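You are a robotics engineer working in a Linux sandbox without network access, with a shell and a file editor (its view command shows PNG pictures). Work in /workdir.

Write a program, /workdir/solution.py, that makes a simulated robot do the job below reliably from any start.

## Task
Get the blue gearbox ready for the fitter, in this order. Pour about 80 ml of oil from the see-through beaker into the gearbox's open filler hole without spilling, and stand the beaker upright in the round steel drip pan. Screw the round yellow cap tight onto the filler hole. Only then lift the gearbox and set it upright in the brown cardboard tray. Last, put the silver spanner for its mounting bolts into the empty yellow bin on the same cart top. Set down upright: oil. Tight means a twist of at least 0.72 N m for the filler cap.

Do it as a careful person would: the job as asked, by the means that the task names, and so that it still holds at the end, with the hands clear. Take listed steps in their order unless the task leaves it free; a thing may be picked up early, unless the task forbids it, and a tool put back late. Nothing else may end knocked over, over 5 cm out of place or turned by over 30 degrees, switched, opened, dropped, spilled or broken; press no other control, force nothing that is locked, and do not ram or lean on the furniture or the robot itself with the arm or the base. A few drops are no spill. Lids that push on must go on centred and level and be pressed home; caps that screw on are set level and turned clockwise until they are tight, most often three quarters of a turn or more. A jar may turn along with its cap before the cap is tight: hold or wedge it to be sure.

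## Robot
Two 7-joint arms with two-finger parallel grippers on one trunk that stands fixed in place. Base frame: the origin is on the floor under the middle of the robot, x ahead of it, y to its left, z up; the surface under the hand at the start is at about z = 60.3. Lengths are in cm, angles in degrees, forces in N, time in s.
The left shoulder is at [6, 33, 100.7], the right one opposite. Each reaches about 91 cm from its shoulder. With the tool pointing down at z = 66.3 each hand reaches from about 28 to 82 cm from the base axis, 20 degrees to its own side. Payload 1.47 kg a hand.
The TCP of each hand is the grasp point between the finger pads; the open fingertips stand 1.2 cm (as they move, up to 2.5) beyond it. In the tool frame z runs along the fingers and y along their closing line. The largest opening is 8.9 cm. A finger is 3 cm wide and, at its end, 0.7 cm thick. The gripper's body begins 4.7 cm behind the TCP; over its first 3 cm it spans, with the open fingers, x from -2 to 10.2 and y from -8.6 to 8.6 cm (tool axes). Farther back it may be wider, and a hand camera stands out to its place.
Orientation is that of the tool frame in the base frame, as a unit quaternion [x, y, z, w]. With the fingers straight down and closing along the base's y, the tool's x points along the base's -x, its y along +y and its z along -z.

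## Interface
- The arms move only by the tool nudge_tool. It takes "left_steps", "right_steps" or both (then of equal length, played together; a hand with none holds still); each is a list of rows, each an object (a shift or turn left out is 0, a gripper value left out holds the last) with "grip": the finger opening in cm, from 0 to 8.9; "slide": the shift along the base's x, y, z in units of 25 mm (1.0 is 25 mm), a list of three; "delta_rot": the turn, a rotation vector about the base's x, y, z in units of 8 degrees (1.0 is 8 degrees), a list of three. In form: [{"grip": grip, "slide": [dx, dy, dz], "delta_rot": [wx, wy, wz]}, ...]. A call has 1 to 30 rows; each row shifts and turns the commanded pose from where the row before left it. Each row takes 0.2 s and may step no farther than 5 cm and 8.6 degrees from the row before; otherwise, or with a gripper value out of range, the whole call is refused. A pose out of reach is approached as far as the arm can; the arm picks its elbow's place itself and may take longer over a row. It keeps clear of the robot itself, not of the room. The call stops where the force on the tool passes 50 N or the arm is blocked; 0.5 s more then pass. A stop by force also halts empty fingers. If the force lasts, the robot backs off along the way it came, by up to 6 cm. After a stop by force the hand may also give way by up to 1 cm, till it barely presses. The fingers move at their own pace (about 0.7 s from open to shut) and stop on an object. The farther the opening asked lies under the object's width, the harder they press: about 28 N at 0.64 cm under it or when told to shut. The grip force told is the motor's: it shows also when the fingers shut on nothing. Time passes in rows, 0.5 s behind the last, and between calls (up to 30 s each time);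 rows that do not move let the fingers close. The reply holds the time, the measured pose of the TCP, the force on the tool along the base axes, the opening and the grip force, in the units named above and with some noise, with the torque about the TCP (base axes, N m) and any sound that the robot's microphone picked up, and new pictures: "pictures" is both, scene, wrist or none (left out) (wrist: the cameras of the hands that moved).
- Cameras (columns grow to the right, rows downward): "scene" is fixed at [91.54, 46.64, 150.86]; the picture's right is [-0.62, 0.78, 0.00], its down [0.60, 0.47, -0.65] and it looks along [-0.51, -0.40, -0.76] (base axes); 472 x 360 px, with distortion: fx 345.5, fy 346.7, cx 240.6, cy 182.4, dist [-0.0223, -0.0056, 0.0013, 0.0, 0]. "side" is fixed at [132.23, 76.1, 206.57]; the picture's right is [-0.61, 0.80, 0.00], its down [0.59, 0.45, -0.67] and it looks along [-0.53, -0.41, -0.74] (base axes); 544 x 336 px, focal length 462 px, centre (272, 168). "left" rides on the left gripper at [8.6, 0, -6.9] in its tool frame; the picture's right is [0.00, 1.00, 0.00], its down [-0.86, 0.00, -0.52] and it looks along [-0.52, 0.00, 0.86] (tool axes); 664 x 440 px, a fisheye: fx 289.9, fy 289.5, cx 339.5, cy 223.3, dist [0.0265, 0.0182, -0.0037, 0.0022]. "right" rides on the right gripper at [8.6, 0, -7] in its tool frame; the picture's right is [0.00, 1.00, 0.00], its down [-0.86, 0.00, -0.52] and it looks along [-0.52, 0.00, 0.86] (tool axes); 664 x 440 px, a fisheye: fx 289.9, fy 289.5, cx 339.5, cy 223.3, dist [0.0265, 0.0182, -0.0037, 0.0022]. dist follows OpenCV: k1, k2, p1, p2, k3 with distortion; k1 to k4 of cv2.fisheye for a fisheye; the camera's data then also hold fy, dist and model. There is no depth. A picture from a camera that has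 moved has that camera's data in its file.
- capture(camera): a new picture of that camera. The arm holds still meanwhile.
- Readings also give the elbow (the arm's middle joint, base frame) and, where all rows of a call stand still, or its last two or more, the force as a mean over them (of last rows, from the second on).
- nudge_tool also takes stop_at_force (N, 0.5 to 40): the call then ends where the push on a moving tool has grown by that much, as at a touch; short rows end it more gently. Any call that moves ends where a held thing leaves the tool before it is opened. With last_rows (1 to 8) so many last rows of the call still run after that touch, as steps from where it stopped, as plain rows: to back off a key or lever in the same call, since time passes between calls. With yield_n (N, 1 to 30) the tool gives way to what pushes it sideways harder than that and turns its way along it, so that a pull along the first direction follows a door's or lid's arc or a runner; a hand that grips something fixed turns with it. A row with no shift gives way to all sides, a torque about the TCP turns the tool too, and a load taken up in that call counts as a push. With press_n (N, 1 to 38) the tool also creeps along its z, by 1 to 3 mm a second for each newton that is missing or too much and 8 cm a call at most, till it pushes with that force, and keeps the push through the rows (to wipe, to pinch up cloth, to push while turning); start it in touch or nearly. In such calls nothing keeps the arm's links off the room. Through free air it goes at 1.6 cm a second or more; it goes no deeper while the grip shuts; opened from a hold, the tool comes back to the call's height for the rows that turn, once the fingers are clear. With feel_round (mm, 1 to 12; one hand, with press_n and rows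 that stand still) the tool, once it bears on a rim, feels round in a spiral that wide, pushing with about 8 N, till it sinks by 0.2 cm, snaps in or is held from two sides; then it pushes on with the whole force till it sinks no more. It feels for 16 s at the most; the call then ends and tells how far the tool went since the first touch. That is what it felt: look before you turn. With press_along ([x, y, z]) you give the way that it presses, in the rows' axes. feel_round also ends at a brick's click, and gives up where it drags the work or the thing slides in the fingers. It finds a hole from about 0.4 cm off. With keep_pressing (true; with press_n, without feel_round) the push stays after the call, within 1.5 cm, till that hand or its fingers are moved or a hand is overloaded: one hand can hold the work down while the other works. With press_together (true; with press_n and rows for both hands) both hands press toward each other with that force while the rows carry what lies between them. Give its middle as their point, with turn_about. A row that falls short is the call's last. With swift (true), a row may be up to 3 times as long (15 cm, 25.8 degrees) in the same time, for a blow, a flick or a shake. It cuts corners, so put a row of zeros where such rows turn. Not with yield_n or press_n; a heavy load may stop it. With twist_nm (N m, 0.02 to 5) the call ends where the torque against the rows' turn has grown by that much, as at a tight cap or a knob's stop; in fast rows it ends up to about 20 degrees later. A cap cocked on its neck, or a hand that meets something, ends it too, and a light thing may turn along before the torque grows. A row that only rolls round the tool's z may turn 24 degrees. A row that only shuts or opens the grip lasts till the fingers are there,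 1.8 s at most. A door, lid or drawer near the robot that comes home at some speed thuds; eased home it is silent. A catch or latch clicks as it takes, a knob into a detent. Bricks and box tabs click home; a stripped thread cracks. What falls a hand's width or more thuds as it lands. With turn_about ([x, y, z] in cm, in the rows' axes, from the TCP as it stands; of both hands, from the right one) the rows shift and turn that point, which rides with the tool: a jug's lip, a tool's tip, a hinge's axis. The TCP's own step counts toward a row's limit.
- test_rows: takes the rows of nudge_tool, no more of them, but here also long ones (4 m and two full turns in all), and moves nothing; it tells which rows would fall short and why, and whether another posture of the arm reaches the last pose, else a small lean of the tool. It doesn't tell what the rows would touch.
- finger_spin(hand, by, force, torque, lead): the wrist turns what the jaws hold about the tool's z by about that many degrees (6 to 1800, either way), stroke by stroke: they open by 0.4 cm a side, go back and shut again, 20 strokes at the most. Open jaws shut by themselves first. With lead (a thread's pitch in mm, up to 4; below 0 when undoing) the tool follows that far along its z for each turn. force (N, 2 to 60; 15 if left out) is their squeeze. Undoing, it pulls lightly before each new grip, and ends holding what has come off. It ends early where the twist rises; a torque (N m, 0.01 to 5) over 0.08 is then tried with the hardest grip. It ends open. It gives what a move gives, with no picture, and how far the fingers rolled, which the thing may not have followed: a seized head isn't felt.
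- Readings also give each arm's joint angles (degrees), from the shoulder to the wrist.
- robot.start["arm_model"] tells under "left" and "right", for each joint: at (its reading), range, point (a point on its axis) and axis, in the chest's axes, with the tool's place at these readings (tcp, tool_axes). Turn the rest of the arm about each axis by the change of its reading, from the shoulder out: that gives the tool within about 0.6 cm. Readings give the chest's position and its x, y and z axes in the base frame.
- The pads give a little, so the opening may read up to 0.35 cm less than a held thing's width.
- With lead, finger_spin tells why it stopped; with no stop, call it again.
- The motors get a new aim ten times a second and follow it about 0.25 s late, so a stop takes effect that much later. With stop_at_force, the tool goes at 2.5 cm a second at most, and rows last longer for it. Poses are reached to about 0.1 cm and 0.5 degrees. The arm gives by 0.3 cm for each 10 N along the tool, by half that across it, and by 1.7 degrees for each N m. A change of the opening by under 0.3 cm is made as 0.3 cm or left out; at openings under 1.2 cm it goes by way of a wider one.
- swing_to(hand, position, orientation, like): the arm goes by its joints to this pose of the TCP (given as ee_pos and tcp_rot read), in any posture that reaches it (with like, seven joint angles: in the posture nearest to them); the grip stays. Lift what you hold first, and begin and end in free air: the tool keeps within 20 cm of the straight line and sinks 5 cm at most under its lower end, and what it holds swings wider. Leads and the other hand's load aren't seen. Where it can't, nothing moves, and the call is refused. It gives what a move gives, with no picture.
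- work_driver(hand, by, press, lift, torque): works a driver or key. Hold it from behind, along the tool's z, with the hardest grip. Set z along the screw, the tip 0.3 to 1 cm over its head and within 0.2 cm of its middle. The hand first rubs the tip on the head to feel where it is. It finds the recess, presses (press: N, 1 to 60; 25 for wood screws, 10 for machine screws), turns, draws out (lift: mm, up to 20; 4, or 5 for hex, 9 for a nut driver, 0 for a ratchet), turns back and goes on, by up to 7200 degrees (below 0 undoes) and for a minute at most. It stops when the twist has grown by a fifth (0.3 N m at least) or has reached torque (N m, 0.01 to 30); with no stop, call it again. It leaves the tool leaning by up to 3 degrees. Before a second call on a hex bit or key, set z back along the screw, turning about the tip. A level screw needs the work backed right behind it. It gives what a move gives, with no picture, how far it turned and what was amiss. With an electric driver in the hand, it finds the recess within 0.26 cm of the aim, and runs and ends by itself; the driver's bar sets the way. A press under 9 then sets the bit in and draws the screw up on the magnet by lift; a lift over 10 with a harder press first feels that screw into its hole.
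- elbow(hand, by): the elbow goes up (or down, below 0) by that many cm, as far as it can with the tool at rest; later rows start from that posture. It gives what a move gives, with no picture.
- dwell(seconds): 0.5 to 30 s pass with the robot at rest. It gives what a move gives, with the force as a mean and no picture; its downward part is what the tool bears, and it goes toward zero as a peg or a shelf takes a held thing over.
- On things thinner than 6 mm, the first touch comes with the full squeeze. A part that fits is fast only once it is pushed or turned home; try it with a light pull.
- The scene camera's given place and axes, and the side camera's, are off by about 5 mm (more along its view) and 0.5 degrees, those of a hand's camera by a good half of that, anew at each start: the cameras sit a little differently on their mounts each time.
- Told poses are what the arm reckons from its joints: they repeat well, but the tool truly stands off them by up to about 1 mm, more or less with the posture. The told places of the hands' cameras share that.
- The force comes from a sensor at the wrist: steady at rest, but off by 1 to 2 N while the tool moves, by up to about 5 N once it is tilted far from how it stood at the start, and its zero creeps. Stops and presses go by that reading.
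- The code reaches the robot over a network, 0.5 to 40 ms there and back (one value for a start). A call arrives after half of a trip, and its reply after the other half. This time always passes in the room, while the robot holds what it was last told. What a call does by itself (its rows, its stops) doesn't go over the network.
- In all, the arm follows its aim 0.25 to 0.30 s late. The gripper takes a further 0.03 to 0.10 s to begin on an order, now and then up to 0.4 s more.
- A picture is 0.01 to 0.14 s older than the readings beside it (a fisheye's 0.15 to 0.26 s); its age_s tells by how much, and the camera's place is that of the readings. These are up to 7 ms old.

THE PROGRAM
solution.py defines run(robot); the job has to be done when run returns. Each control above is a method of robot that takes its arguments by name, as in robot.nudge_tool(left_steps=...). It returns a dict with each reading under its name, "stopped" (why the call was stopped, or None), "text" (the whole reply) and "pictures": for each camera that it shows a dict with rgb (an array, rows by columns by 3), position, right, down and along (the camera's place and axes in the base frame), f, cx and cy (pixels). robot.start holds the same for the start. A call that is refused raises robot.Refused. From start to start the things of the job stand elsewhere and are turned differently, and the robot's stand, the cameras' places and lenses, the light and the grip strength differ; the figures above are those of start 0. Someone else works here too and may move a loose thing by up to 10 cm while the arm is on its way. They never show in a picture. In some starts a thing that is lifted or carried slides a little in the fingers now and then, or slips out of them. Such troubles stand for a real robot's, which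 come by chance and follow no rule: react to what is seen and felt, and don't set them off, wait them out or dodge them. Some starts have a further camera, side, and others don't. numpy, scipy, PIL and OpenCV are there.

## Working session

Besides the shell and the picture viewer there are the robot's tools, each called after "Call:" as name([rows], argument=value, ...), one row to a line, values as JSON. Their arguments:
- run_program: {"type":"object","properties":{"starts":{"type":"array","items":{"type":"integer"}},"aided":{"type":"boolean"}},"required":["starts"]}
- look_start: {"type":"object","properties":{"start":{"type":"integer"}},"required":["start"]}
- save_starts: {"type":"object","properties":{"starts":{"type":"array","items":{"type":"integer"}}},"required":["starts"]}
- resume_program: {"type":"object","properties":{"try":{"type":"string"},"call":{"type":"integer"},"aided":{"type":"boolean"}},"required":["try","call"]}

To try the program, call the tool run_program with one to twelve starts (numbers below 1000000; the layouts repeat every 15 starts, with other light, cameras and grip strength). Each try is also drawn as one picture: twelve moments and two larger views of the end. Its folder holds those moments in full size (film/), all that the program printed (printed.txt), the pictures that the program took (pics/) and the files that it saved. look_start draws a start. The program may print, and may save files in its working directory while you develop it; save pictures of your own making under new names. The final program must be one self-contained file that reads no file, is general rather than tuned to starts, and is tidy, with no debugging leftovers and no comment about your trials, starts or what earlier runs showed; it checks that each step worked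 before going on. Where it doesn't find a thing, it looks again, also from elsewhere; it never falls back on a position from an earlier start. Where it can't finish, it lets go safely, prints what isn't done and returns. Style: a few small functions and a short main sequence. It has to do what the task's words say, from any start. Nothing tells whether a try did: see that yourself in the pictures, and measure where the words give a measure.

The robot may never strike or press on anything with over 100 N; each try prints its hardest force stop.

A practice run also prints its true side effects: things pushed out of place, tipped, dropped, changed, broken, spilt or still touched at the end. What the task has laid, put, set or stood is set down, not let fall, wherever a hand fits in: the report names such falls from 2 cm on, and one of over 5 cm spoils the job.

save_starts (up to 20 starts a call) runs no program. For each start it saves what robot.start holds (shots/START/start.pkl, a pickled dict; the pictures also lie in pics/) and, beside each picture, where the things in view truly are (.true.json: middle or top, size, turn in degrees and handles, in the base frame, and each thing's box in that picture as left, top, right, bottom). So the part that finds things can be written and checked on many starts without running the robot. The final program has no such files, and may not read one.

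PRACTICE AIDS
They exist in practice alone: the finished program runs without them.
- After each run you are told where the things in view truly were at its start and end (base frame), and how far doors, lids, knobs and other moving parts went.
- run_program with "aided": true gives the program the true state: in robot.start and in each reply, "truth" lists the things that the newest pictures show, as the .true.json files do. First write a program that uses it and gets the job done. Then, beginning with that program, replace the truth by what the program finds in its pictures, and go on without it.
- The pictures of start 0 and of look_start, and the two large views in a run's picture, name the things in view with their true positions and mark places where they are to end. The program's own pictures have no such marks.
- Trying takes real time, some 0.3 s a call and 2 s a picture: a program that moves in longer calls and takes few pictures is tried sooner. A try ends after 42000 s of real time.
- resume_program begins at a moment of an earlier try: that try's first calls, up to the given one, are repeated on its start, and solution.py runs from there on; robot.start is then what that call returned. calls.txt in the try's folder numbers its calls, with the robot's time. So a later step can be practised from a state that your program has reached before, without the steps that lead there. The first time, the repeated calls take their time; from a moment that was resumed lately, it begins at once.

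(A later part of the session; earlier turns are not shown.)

```bash
cd /workdir; cat src/g_cap.py src/h_carry.py src/i_spanner.py src/j_main.py
```

```text
# ---------------------------------------------------------------- the cap

CAP_WIDTH, TIGHT = 6.35, 0.9         # cm, N m
CAP_GRIP = 0.7                       # the grasp point above the cap's top
CAP_TRAVEL = 0.4                     # from lying on the neck to tight
STROKE = 280                         # the most that the hand turns clockwise with one grip


def plan_from_above(cell, name, z, stroke=0):
    """The best pose of the right hand, pointing down, over a thing's middle, with room for a clockwise stroke."""
    grasps = aim(np.array([0, 0, z]), np.arange(0, 360, 10)[:, None] - np.linspace(0, stroke, 25))
    poses = beside(grasps, cell.places[name])
    cost = tight(cell.room(carried(hand_shape(OPEN), poses), skip=[name])) + cell.right.strain(poses)
    return {cell.right: grasps[cheapest(cost.max(1), f"reach the {name}")][0]}


def find_held_cap(arm):
    """The middle of the held cap's top, in the tool frame."""
    def model(offset):
        return ring(CAP_RADIUS, 0, count=60) + [carried(offset[None], arm.pose)[0], np.zeros(3)], None

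    offset, shares = fit_outline([arm.look()], model, [0, 0, CAP_GRIP], 0.5, (16, 10, 6, 3, 2))
    require(arm.holds(CAP_WIDTH) and shares[0] > 0.6, "the cap does not sit right in the hand")
    return offset


def set_cap_on(cell):
    """Set the cap level on the filler neck; gives the pose from which to turn it."""
    arm = cell.right
    approach(cell, "cap", lambda c: plan_from_above(c, "cap", TABLE + 1.5 + CAP_GRIP))
    arm.take_up(CAP_WIDTH)
    grasp = approach(cell, "gearbox", lambda c: plan_from_above(c, "gearbox", CAP_TOP + CAP_GRIP, STROKE), (10, 6, 3.4))
    start = beside(grasp[arm], cell.places["gearbox"])
    seat = aim(at(start, CAP_TOP + CAP_TRAVEL), start[3], offset=find_held_cap(arm))
    arm.go(raised(seat, 1.5), 0.2)
    require(arm.touch_down(2.2), "the cap does not meet the neck")
    if arm.pose[2] - seat[2] > 0.35:
        cell.call("nudge_tool", right_steps=[{}] * 5, press_n=8, feel_round=4)
    require(arm.holds(CAP_WIDTH) and abs(arm.pose[2] - seat[2]) < 0.35, "the cap does not sit on the neck")
    arm.grip(8)
    arm.taken_from = None
    cell.places["capped gearbox"] = cell.places.pop("gearbox")
    del cell.places["cap"]
    return start


def fit_cap(cell):
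    """Set the cap on the filler neck and run it down the thread until it begins to bite."""
    arm = cell.right
    arm.grip(OPEN)
    if "cap" in cell.places:
        start = set_cap_on(cell)
    else:
        approach(cell, "capped gearbox", lambda c: plan_from_above(c, "capped gearbox", CAP_TOP + CAP_GRIP, STROKE))
        start = arm.pose
    for _ in range(4):
        arm.go(start, 1.1)
        arm.grip(0)
        require(arm.holds(CAP_WIDTH), "the hand has missed the cap")
        stroke = np.linspace(start, start - [0, 0, 0, STROKE, 0, 0])
        bites = cell.play({arm: stroke}, 1, press_n=10, twist_nm=0.25)
        arm.grip(8)
        if bites:
            arm.rise()
            return relocate(cell, "capped gearbox", [arm.look()])
    raise Failed("the cap does not catch the thread")


def plan_tightening(cell):
    """Poses in the gearbox's axes: of one hand on a shaft, then of the other on the cap."""
    shaft, tilt, roll = grid([0, 90], [30, 45, 55, 65], [-30, -15, 0, 15, 30])
    holds = aim(ahead(shaft, np.where(shaft, 9.4, 11.3), TABLE + 5.6), shaft + 180, tilt, roll, (0, 0, 1.2))
    turns = aim(np.array([0, 0, CAP_TOP + CAP_GRIP]), np.arange(0, 360, 10)[:, None] - [0, 20, 40])
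    place = cell.places["capped gearbox"]
    hold_poses, turn_poses = beside(holds, place), beside(turns, place)
    hold_points, turn_points = carried(hand_shape(5), hold_poses), carried(hand_shape(8), turn_poses)
    room = np.minimum(cell.room(hold_points, skip=["capped gearbox"]), 3 * clearance(hold_points, HOUSING + FEET_AND_BOSS, place))
    apart = np.array([[cdist(a, b.reshape(-1, 3)).min() for b in turn_points] for a in hold_points])
    wrists = hold_poses[:, :3] - 25 * axes(hold_poses)[..., 2]
    cost = np.array([(tight(room) + holder.strain(hold_poses) + abs(roll) / 100
                      + 8 * tight(15 + holder.side * (wrists[:, 1] - place[1])))[:, None]
                     + 2 * tight(apart - 2) + turner.strain(turn_poses).max(1)
                     for holder, turner in (cell.arms, cell.arms[::-1])])
    holder, hold, turning = cheapest(cost, "hold the gearbox")
    plan = {cell.arms[holder]: holds[hold], cell.arms[1 - holder]: turns[turning, 0]}
    for arm, width in zip(plan, (5, 8)):
        arm.grip(width)
    return plan


def tighten_cap(cell):
    """Hold the gearbox by a shaft and turn the cap until it is tight."""
    holder, turner = approach(cell, "capped gearbox", plan_tightening)
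    holder.grip(0)
    require(0.8 < holder.read("gripper_width") < 2.8, "the hand has missed the shaft")
    start, twist = turner.pose, 0
    for _ in range(10):
        zero = turner.read("torque")[2]
        turner.grip(0)
        require(turner.holds(CAP_WIDTH), "the hand has missed the cap")
        while twist < TIGHT and start[3] - turner.pose[3] < 40:
            step = 1 if twist > 0.3 else 2.5
            cell.call("nudge_tool", **{f"{turner.name}_steps": [{"delta_rot": [0, 0, -step / 8]}, {}, {}]})
            twist = turner.read("torque")[2] - zero
        turner.grip(8)
        if twist >= TIGHT:
            break
        turner.go(start)
    holder.grip(5)
    for arm in (turner, holder):
        arm.rise()
    require(twist >= TIGHT, "the cap does not get tight")


# ---------------------------------------------------------------- the gearbox

WEIGHT = 21.5                        # N: too much for one hand, so one takes the cap and the other a shaft
OPENINGS = OPEN, 3.8                 # of the hand at the cap and of the hand at the shaft
STAND_OFF = 3                        # hands come down and leave this far behind their grips
LOW, OVER_WALL, ALOFT = 2.5, 7, 19   # lifts above the cart
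ELBOW_OUT = [-15, 45, 25, -25, 0, -25, 0]     # spares the shoulder
FOOTPRINT = np.concatenate([oblong(TABLE, 8.4, 5, 1.5)[:, 0], ring(BODY_RADIUS, TABLE)[:, 0],
                            stack([10.5, 12.6, 0, 0], [0, 0, 8, 11], TABLE + 3.7)])


def carrying_grasps():
    """Poses in the gearbox's axes: on the cap, on a shaft, and the cost of each pair of them."""
    caps = aim(np.array([0, 0, CAP_TOP]), *grid(np.arange(0, 360, 10), [0, 20, 40, 55]))
    shaft, tilt, roll = grid([0, 90], [-44, -32, -18, 34, 45, 56, 66], np.arange(-48, 49, 12))
    shafts = aim(ahead(shaft, np.where(shaft, 8.6, 10.9), TABLE + 5), shaft + 180 * (tilt > 0), tilt, roll, (0, 0, 1.2))
    cap_hands, shaft_hands = (carried(hand_shape(width), poses) for width, poses in zip(OPENINGS, (caps, shafts)))
    apart = np.array([[cdist(a, b).min() for b in shaft_hands] for a in cap_hands])
    return caps, shafts, 3 * tight(apart - 3.5) + 0.1 * tight(clearance(shaft_hands, HOUSING + FEET_AND_BOSS))


CAP_GRASPS, SHAFT_GRASPS, CROWDING = carrying_grasps()


def footprints(places):
    return FOOTPRINT @ np.swapaxes(turn(places[..., 2]), -1, -2) + at(places, 0)[..., None, :]


def tray_room(cell, places, within=True):
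    """The least distance of the gearbox from the tray's wall, seen from above."""
    return clearance(footprints(places) * [1, 1, 0] + [0, 0, TABLE], SOLIDS["tray"], cell.places["tray"], within)


def tray_spots(cell, yaw):
    """The two places in which the gearbox fits the tray, each turned the short way from this yaw."""
    yaws = yaw + wrap(cell.places["tray"][2] + np.array([0, 180]) - yaw)
    nearer = -0.7 * np.cos(np.radians(yaws))
    return at(cell.places["tray"][:2] + (turn(yaws) @ stack(nearer - 2.1, -2.7, 0)[..., None])[:, :2, 0], yaws)


def route(cell, here, there):
    """The gearbox's stations (x, y, yaw, lift) from one place to another: low, except near the tray."""
    places = np.linspace(here, there, 2 + int(max(np.hypot(*(there - here)[:2]) / 4, abs(there - here)[2] / 10)))
    lifts = np.interp(tray_room(cell, places, within=False), [4, 10], [OVER_WALL, LOW])
    floors = FLOOR * (tray_room(cell, places) > -2)
    return np.c_[[here, *places, there], [floors[0], *lifts, floors[-1]]]


def rehearse(arm, grasps, stations):
    """For each grasp: the cost of a route to the arm, the arm's posture above its start, and its links on the way."""
    aloft = [0, 0, 0, ALOFT / 2]
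    stations = np.array([stations[0] + aloft + aloft, stations[0] + aloft, *stations, stations[-1] + aloft + aloft])
    poses = beside(grasps, stations[:, None], stations[:, 3:])
    joints, cost, links = arm.plain_posture(poses[-1]) + ELBOW_OUT, 0, []
    for pose in poses[::-1]:
        joints, miss = arm.linkage.reach(joints, pose, 4 if links else 20)
        cost = np.maximum(cost, 10 * tight(arm.linkage.strength(joints) - WEIGHT / 2) + 20 * miss
                          + 20 * tight(arm.linkage.leeway(joints) - 10) + 20 * tight(68 - abs(joints[:, 3] - 90)))
        links.append(arm.linkage.links(joints)[0][:, 3:7])
    return cost + (grasps[:, 4] / 60) ** 2, joints, np.stack(links, 1)


def best_grips(cell, here, there):
    """The cost of a carry, and for the hand at the cap and the one at a shaft: its grasp and its first posture."""
    stations, best = route(cell, here, there), (np.inf, None)
    hands = carried(hand_shape(OPENINGS[1]), beside(SHAFT_GRASPS[:, None], stations, stations[:, 3]))
    load = footprints(stations[1:]) + stack(0, 0, stations[1:, 3:])
    room = sum(tight(cell.room(points, skip=["capped gearbox"])).max(-1) for points in (hands, load)) / 2
    for upper, lower in (cell.arms, cell.arms[::-1]):
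        cap_cost, cap_joints, cap_links = rehearse(upper, CAP_GRASPS, stations)
        shaft_cost, shaft_joints, shaft_links = rehearse(lower, SHAFT_GRASPS, stations)
        cost = cap_cost[:, None] + shaft_cost + room + CROWDING
        caps, shafts = np.unravel_index(cost.argsort(None)[:300], cost.shape)
        apart = np.linalg.norm(cap_links[caps, :, :, None] - shaft_links[shafts, :, None], axis=-1).min((1, 2, 3))
        cost = cost[caps, shafts] + 10 * tight(apart - 17)
        cap, shaft = caps[cost.argmin()], shafts[cost.argmin()]
        if cost.min() < best[0]:
            best = cost.min(), {upper: (CAP_GRASPS[cap], cap_joints[cap]), lower: (SHAFT_GRASPS[shaft], shaft_joints[shaft])}
    return best


def plan_carry(cell):
    """The next place for the gearbox: in the tray or, if it has to be turned far, first on the way there."""
    here = cell.places["capped gearbox"]
    goals = tray_spots(cell, here[2])
    plans = [(best_grips(cell, here, goal)[0], *goal) for goal in goals]
    stages = [(at(here + way * (goal - here), goal[2] + swivel), goal)
              for goal in goals for way in (0.15, 0.4) for swivel in (-40, 0, 40)]
    for cost, *stage in sorted((best_grips(cell, stage, goal)[0], *stage) for stage, goal in stages):
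        for hops in (1, 2):
            if cost + 4 * hops < min(plans)[0]:
                spot = here + (stage - here) / hops
                plans.append((cost + hops * (2 + best_grips(cell, here, spot)[0] / 3), *spot))
    plans = np.array(plans)
    return plans[cheapest(plans[:, 0] / 2, "carry the gearbox")][1:]


def pack_gearbox(cell):
    pass


# ---------------------------------------------------------------- the spanner

def plan_spanner(cell):
    """The left hand's pose in the spanner's axes, and its pose in the bin's axes for laying it down."""
    arm, best = cell.left, []
    ends = stack(*grid([-10.4, 10.4], [-1.6, 1.6], [TABLE]))
    for flip, tilt in zip(*grid([0, 180], [0, 12])):
        corner = (-1.5 if tilt else 0, 0, fingertip(4))
        grasp = aim(np.array([0, 0, TABLE]), flip, tilt, 0, corner)
        x, y, yaw, roll = grid(np.arange(-4, 4.1), np.arange(-4, 4.1, 2), np.arange(0, 360, 15), [-24, -12, 0, 12, 24])
        drops = aim(stack(x, y, TABLE + FLOOR), yaw, tilt, roll, corner)
        pick, poses = beside(grasp, cell.places["spanner"]), beside(drops, cell.places["bin"])
        shape = np.concatenate([hand_shape(4), (ends - grasp[:3]) @ axes(grasp)])
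        cost = (tight(cell.room(carried(hand_shape(4), pick), skip=["spanner"])) + arm.strain(pick) + tilt / 12
                + tight(cell.room(carried(shape, poses), skip=["spanner"])) + arm.strain(poses)
                + abs(roll) / 40)
        best.append((cost.min(), grasp, drops[cost.argmin()]))
    return best[cheapest(np.array([plan[0] for plan in best]), "move the spanner")[0]][1:]


def stow_spanner(cell):
    arm = cell.left
    arm.grip(4)
    grasp = approach(cell, "spanner", lambda c: {arm: plan_spanner(c)[0]}, heights=(10, 4, 1))[arm]
    require(arm.touch_down(1.6), "the fingers do not meet the cart")
    arm.go(raised(arm.pose, 0.2), 0.1)
    arm.take_up(1.1)
    drop = approach(cell, "bin", lambda c: {arm: plan_spanner(c)[1]}, heights=(16,))[arm]
    pose = beside(drop, cell.places["bin"])
    arm.set_down(pose, 3, clear=15, force=6)
    cell.places["spanner"] = np.r_[pose[:2], pose[3] - grasp[3]]
    relocate(cell, "spanner", [arm.look()], FLOOR)


# ---------------------------------------------------------------- the job

STEPS = [("set up the cameras", calibrate_cameras, ["gearbox", "beaker", "pan", "bin", "tray"]),
         ("pour the oil and stand the beaker in the pan", pour_oil, ["gearbox", "beaker", "pan"]),
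         ("screw the cap on", fit_cap, ["gearbox", "cap", "capped gearbox"]),
         ("tighten the cap", tighten_cap, ["capped gearbox"]),
         ("set the gearbox in the tray", pack_gearbox, ["capped gearbox", "tray"]),
         ("put the spanner into the bin", stow_spanner, ["spanner", "bin"])]


def get_clear(cell):
    for action in (Arm.let_go, Arm.rise, Arm.park):
        for arm in cell.arms:
            try:
                action(arm)
            except Failed as failure:
                print(f"The {arm.name} hand cannot get clear: {failure}")


def attempt(cell, what, step, needed):
    """Do a step; where it fails, get clear, look at everything afresh and try again."""
    for retry in range(4):
        try:
            if retry or any(cell.places.get(name, 0) is None for name in needed):
                survey(cell, needed)
            step(cell)
            return True
        except Failed as failure:
            print(f"Could not {what}: {failure}")
        finally:
            get_clear(cell)
    return False


def run(robot):
    cell = Cell(robot)
    for index, step in enumerate(STEPS):
        if not attempt(cell, *step):
            print("Not done:", "; ".join(what for what, _, _ in STEPS[index:]))
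            return
    print("The job is done.")
```

```bash
cd /workdir; cat dev/log.py dev/x3.py dev/base2.py dev/lib.py dev/t_carry.py dev/t_plan.py dev/ed.py
```

```text
import pickle, time, sys, traceback
np.set_printoptions(precision=2,suppress=True,linewidth=200)
_F=open('log.txt','w')
def say(*a): _F.write(' '.join(map(str,a))+'\n'); _F.flush()
_print=print
def print(*a,**k): _print(*a,**k); say('>>>',*a)
LOG=[]; TRUTH={}; RAW={}; CALLS=[0]
TN={'worm gearbox':'gearbox','filler cap':'cap','oil beaker':'beaker','cleaning pan':'pan','kit tray':'tray','parts bin':'bin','spanner':'spanner'}
def _truth(r):
    for t in r.get('truth') or []:
        if 'top' in t: t=dict(t,centre=t['top'],name={'wash beaker':'cleaning pan'}.get(t['name'],t['name']))
        if 'centre' in t and t['name'] in TN:
            n=TN[t['name']]; c=np.array(t['centre'][:2]); RAW[n]=t
            if n=='gearbox': c=c-turn(t['yaw'])[:2,:2]@[2.1,2.7]
            p=np.r_[c,t['yaw']+90*(n=='bin')]
            if n in TRUTH and np.hypot(*(p-TRUTH[n])[:2])>.5 and n not in HELD: say('   TRUTH',n,TRUTH[n],'->',p,'z',t['centre'][2])
            TRUTH[n]=p
HELD={'beaker','cap'}
def _who(k=2):
    return '/'.join(f.name for f in traceback.extract_stack()[:-k] if f.name not in ('<module>','run','attempt','<genexpr>','<dictcomp>','<lambda>','<listcomp>','_w','_run','main','go','follow','play') and 'solution' in f.filename)
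def _look(self):
    self.cell.call("dwell", seconds=0.5)
    r=self.cell.robot.capture(camera=self.name); CALLS[0]+=1; _truth(r)
    v=View(r["pictures"][self.name], self.mount); v.idx=len(LOG)
    LOG.append(dict(pic=r["pictures"][self.name],hand=self.name,pose=self.pose,mount=self.mount,truth=dict(TRUTH),raw=dict(RAW),who=_who(),call=CALLS[0],places=dict(self.cell.places),width=self.read('gripper_width')))
    return v
Arm.look=_look
def _err(name,p):
    t=TRUTH.get(name.replace('capped ',''))
    if t is None: return p
    e=p-t; per=LOOKS[name][0]; e[2]=(e[2]+per/2)%per-per/2 if per else 0
    return f'err {e}'
_find,_refine=find,refine; _depth=[0]
def find(views,name,*a):
    _depth[0]=1; t=time.process_time(); p,s=_find(views,name,*a); _depth[0]=0
    say(f'  FIND {name} {_who(1)} v{views[-1].idx} z{LOG[views[-1].idx]["pose"][2]:.0f} {_err(name,p)} sure {s:.2f} ({time.process_time()-t:.1f}s)'); return p,s
def refine(views,name,*a):
    p,s=_refine(views,name,*a)
    if not _depth[0]: say(f'  REFINE {name} {_who(1)} v{views[-1].idx} z{LOG[views[-1].idx]["pose"][2]:.0f} {_err(name,p)} share {s:.2f}')
    return p,s
_call=Cell.call
def call(self,tool,**k):
    t0=time.time(); _call(self,tool,**k); CALLS[0]+=1
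    if tool=='dwell' and k['seconds']<1 and 'haul' not in _who(): return
    r=self.reply; s=f"#{CALLS[0]} t{r['clock']:.0f} r{time.time()-t0:.0f} {_who()} {tool if tool!='nudge_tool' else ''}"
    for a in self.arms:
        if f'{a.name}_steps' in k or k.get('hand')==a.name or tool=='dwell':
            s+=f" | {a.name[0].upper()}{len(k.get(a.name+'_steps',''))} {np.round(a.pose,1).tolist()} F{r[a.name+'_force']} T{r[a.name+'_torque']} w{r[a.name+'_gripper_width']} g{r[a.name+'_grasp_force']} q{np.round(a.read('joint angles')).astype(int).tolist()}"
    say(s.replace(', ',' '))
    tail=r['text'].split('chest axes')[-1].split('\n')[1:]
    if tail or r['stopped']: say('   NOTE',r['stopped'],'|',' '.join(tail)[:500])
Cell.call=call
def _spy(name):
    f=globals()[name]
    def _w(*a,**k):
        o=f(*a,**k); say('  ',name.upper(),{x.name:p for x,p in o.items()} if isinstance(o,dict) else o); return o
    globals()[name]=_w
for _n in ('plan_pour','plan_slide','plan_squeeze','plan_tightening','find_held_cap','plan_spanner'): _spy(_n)
_measure=HeldBeaker.measure
def measure(self):
    v=_measure(self); say('   MEASURE %.1f'%v,'rim',self.rim@frame(0,45).T,'pitch %.1f'%(self.tilt-45),'true',RAW.get('beaker',{}).get('tilt')); return v
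HeldBeaker.measure=measure
_cheapest=cheapest
def cheapest(c,w): say(f'   cost {c.min():.1f} {w}'); return _cheapest(c,w)
_run=run
def run(robot):
    t0=time.time()
    try: (globals().get('trial') or _run)(robot)
    except Exception: print(traceback.format_exc()[-700:])
    pickle.dump(LOG,open('log.pkl','wb')); print('real',round(time.time()-t0),'calls',CALLS[0],'pics',len(LOG))

_fo=fit_outline
def fit_outline(*a,**k):
    o=_fo(*a,**k); w=_who(1)
    if 'refine' not in w: say('  FIT',w,o)
    return o
DOSE=0; SQUEEZE=24
def trial(robot):
    cell=Cell(robot)
    for what,step,needed in STEPS:
        for retry in range(2):
            try:
                if retry or any(cell.places.get(name,0) is None for name in needed): survey(cell,needed)
                step(cell); break
            except Failed as f: print(f'Could not {what}: {f}')
            finally: get_clear(cell)
        else:
            if step not in (pack_gearbox,): return
def setup(robot):
    cell=Cell(robot); _truth(robot.start)
    cell.places={k:v.copy() for k,v in TRUTH.items()}
    for k in ('cap','beaker','pan'):
        if k in cell.places: cell.places[k][2]=0
    for a in cell.arms: a.swing(a.parked)
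    return cell
def use_truth():
    global relocate,in_place
    def relocate(cell,name,views,lift=0):
        last=cell.places[name]; t=TRUTH[name.replace('capped ','')].copy()
        if not LOOKS[name][0]: t[2]=0
        cell.places[name]=t
        return np.hypot(*(last-t)[:2])>1.5
    def in_place(cell,name,views,lift=0):
        return not relocate(cell,name,views)
import sys,glob,pickle,time; sys.path[:0]=['/workdir/dev','/workdir']
exec(''.join(open(f).read() for f in sorted(glob.glob('/workdir/src/*.py'))))
np.set_printoptions(precision=2,suppress=True,linewidth=170)
exec(open('/workdir/dev/t_goal.py').read().split("if __name__")[0])
def sim(c,st,G):
    s=''
    fine=np.concatenate([np.linspace(a,b,4)[:-1] for a,b in zip(st,st[1:])]+[st[-1:]])
    for k,(a,(g,q)) in enumerate(G.items()):
        P=beside(g,fine,fine[:,3]); p0=raised(backed_off(P[0],3),ALOFT)
        q=step_ik(a.name,q,p0,80)
        Q=run_path(a.name,q,np.concatenate([np.linspace(p0,P[0],8),P]))[8:]
        tq=np.max([abs(tau(a.name,x,np.array([0,0,-(13,11)[k]]),np.zeros(3))+grav(a.name,x)) for x in Q],0)
        s+=f' | {a.name[0]} {g[3]%360:.0f},{g[4]:.0f},{g[5]:.0f} q{Q[0].round().astype(int).tolist()} q4>{Q[:,3].min():.0f} lee{a.linkage.leeway(Q).min():.0f} dq{abs(np.diff(Q,axis=0)).max():.0f} t{tq[1:4]}'.replace(', ',' ')
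    return s
if __name__=='__main__':
  extra=[float(x) for x in sys.argv[1:]] or [0]
  for n,t in T.items():
   for e in extra:
    c=mk(t); c.places['capped gearbox'][2]+=e
    for i in range(4):
        t0=time.time(); h=c.places['capped gearbox']
        try: g=plan_carry(c)
        except Failed as f: print(n,e,f); break
        st=route(c,h,g); cost,G=best_grips(c,h,g); done=tray_room(c,g)>0
        print(n,'TRAY' if done else 'hop ',h,g,f'c{cost:.1f} {time.time()-t0:.0f}s',sim(c,st,G),flush=True)
        c.places['capped gearbox']=g
        if done: break
exec(open('/workdir/dev/lib.py').read())
T=pickle.load(open('/workdir/dev/truths.pkl','rb'))
class R: start={'chest position':[0,0,100.7]}
Arm.grip=lambda s,w:None
_c=cheapest; last=[]
def cheapest(c,w): last.append(round(float(c.min()),1)); return _c(c,w)
np.set_printoptions(precision=0)
for n,t in T.items():
    c=Cell(R); c.places={k:np.array(v) for k,v in t.items()}; c.places['bin'][2]+=90
    for k in ('cap','beaker','pan'): c.places[k][2]=0
    out=[]; t0=time.time(); last.clear()
    def tr(f):
        try: return f()
        except Failed as e: return str(e)
    if 'oil' in sys.argv:
        out+=[tr(lambda:plan_beaker_grasp(c)[c.left][3]),tr(lambda:plan_pour(c)[c.left][3]),tr(lambda:plan_beaker_grasp(c,'pan')[c.left][3])]
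    c.places['beaker']=c.places['pan']
    if 'cap' in sys.argv: out+=[tr(lambda:plan_from_above(c,'cap',62.6)[c.right][3]),tr(lambda:plan_from_above(c,'gearbox',73.6,STROKE)[c.right][3])]
    c.places['capped gearbox']=c.places.pop('gearbox'); del c.places['cap']
    if 'cap' in sys.argv: out+=[tr(lambda:{a.name:beside(p,c.places['capped gearbox'])[3:] for a,p in plan_tightening(c).items()})]
    if 'carry' in sys.argv:
        out+=[c.places['capped gearbox'],c.places['tray']]
        for i in range(3):
            r=tr(lambda:plan_slide(c)); out.append(r)
            if r is None or isinstance(r,str): break
            c.places['capped gearbox']=at(r,max(r[2],c.places['capped gearbox'][2]-STROKE))
        g=plan_goal(c,c.places['capped gearbox'][2])[0]
        r=tr(lambda:plan_squeeze(c))
        out+=['goal',g,'%.1f'%tray_room(c,g)]+([r] if isinstance(r,str) else [np.array([wrap(p[3]+180),wrap(p[3]+g[2]),a.spare_reach(beside(p,g)),a.spare_reach(cruising(beside(p,c.places['capped gearbox'])))]) for a,p in r.items()])
        c.places['capped gearbox']=g
    else: c.places['capped gearbox']=c.places['tray']
    if 'spanner' in sys.argv: out+=[tr(lambda:plan_spanner(c))]
    print(n,round(time.time()-t0,1),last,*[str(o).replace('array','') for o in out])
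def sub(f,a,b):
    s=open('/workdir/src/'+f).read(); assert s.count(a)==1,(f,a,s.count(a)); open('/workdir/src/'+f,'w').write(s.replace(a,b))
```

```bash
cd /workdir; cat dev/t_goal.py dev/ik.py | head -90; grep -h "bin" runs/01[89]*/log.txt runs/020*/log.txt | grep -E "FIND|REFINE" | grep -v survey | head -60
```

```text
exec(open('/workdir/dev/ik.py').read())
T=pickle.load(open('/workdir/dev/truths.pkl','rb'))
class R: start={'chest position':[0,0,100.7],'arm_model':M}
np.set_printoptions(precision=0)
def mk(t):
    c=Cell(R); c.places={k:np.array(v,float) for k,v in t.items()}; c.places['bin'][2]+=90
    c.places['beaker']=c.places['pan']; c.places['capped gearbox']=c.places.pop('gearbox'); del c.places['cap']; return c
if __name__=='__main__':
 for n,t in T.items():
  if sys.argv[1:] and str(n) not in sys.argv: continue
  c=mk(t)
  for g in tray_spots(c,0):
    for up,lo in (c.arms,c.arms[::-1]):
        out=[]
        for a,G,w in ((up,CAP_GRASPS,OPEN),(lo,SHAFT_GRASPS,3.8)):
            P=beside(G,g,FLOOR); q,m=a.linkage.reach(a.plain_posture(P)+[-15,45,25,-25,0,-25,0],P,25)
            room=c.room(carried(hand_shape(w),P),skip=['capped gearbox'])
            lim=(np.minimum(q-a.linkage.limits[:,0],a.linkage.limits[:,1]-q)).min(1)
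            s=10*tight(a.linkage.strength(q)-10)+.5*tight(room)+20*tight(lim-10)+20*tight(q[:,3]-22)+100*(m>.1)+(P[:,4]/60)**2
            out.append((s,q,room,a.linkage.links(q)[0],P))
        d=np.linalg.norm(out[0][3][:,None,3:7,None]-out[1][3][None,:,None,3:7],axis=-1).min((2,3))
        sc=out[0][0][:,None]+out[1][0]+CROWDING+5*tight(d-16)
        i,j=np.unravel_index(sc.argmin(),sc.shape)
        if 'v' in sys.argv: print('   ',g,up.name,[(G[k,3:],round(o[0][k],1),round(o[2][k],1),round(o[1][k,3])) for o,G in zip(out,(CAP_GRASPS,SHAFT_GRASPS)) for k in o[0].argsort()[:4]])
        if sc.min()<25: print(n,g,f'c{sc.min():.1f}','cap',up.name[0],f'{up.linkage.strength(out[0][1])[i]:.0f}N',wrap(out[0][4][i,3:]),out[0][1][i],f'| {lo.linkage.strength(out[1][1])[j]:.0f}N',SHAFT_GRASPS[j,3:],out[1][1][j],f'room {out[1][2][j]:.1f} crowd {CROWDING[i,j]:.1f} d {d[i,j]:.0f}')
exec(open('/workdir/dev/lib.py').read())
exec(open('/workdir/dev/t_tau.py').read().split("if __name__")[0])
CH=np.array([0,0,100.7])
def step_ik(hand,q,pose,n=6,W=np.ones(7)):
    q=np.array(q,float); Rt=axes(pose)
    for _ in range(n):
        P,A,t,R=fk(hand,q)
        e=np.r_[(pose[:3]-CH-t)/100,Ro.from_matrix(Rt@R.T).as_rotvec()]
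        if np.linalg.norm(e)<1e-4: break
        J=np.r_[np.cross(A,(t-P)/100).T,A.T]*W
        d=W*(J.T@np.linalg.solve(J@J.T+1e-5*np.eye(6),e))
        q+=np.degrees(d)*min(1,0.3/np.abs(d).max())
    return q
def run_path(hand,q,poses):
    out=[]
    for p in poses: q=step_ik(hand,q,p); out.append(q)
    return np.array(out)
  FIND bin trial/stow_spanner/approach/relocate/find v66 z86 err [ 0.16  0.08 -1.12] sure 1.76 (0.2s)
  REFINE bin trial/stow_spanner/approach/in_place/refine v67 z79 err [ 0.2   0.13 -0.11] share 0.63
  FIND bin trial/stow_spanner/approach/relocate/find v87 z86 err [-0.05 -2.08 86.88] sure 1.45 (0.3s)
  FIND bin trial/stow_spanner/approach/relocate/find v88 z86 err [-0.09  0.21 -0.15] sure 1.67 (0.2s)
  FIND bin trial/stow_spanner/approach/relocate/find v65 z86 err [0.87 0.03 0.73] sure 1.55 (0.2s)
  FIND bin trial/stow_spanner/approach/relocate/find v66 z86 err [ 0.93 -0.    0.72] sure 1.51 (0.2s)
  REFINE bin trial/stow_spanner/approach/in_place/refine v67 z79 err [ 1.03 -0.01  0.14] share 0.63
  FIND bin trial/stow_spanner/approach/relocate/find v62 z86 err [ 0.05 -0.53 -0.05] sure 1.74 (0.2s)
  REFINE bin trial/stow_spanner/approach/in_place/refine v63 z79 err [-0.1  -0.59 -0.92] share 0.55
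  FIND bin trial/stow_spanner/approach/relocate/find v57 z86 err [ 0.9  -0.13 -0.81] sure 1.49 (0.2s)
  REFINE bin trial/stow_spanner/approach/in_place/refine v58 z79 err [ 1.14 -0.22 -1.32] share 0.42
  FIND bin trial/stow_spanner/approach/relocate/find v74 z86 err [ 0.14 -0.03 -0.96] sure 1.52 (0.2s)
  REFINE bin trial/stow_spanner/approach/in_place/refine v75 z79 err [ 0.16 -0.06 -0.47] share 0.59
  FIND bin trial/stow_spanner/approach/relocate/find v66 z86 err [-2.77 -0.19  0.34] sure 1.52 (0.2s)
  FIND bin trial/stow_spanner/approach/relocate/find v67 z86 err [0.11 0.1  0.07] sure 1.45 (0.2s)
  FIND bin trial/stow_spanner/approach/relocate/find v68 z86 err [ 0.25 -1.86 90.02] sure 1.50 (0.2s)
  FIND bin trial/stow_spanner/approach/relocate/find v69 z86 err [0.11 0.2  0.21] sure 1.48 (0.2s)
  FIND bin trial/stow_spanner/approach/relocate/find v78 z86 err [ 0.26 -0.99 -0.64] sure 1.43 (0.2s)
  REFINE bin trial/stow_spanner/approach/in_place/refine v79 z79 err [ 0.26 -1.33 -1.21] share 0.38
  FIND bin trial/stow_spanner/approach/relocate/find v65 z86 err [ 0.4  -0.08  1.66] sure 1.57 (0.2s)
  REFINE bin trial/stow_spanner/approach/in_place/refine v66 z79 err [ 0.3  -0.13  0.61] share 0.56
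```

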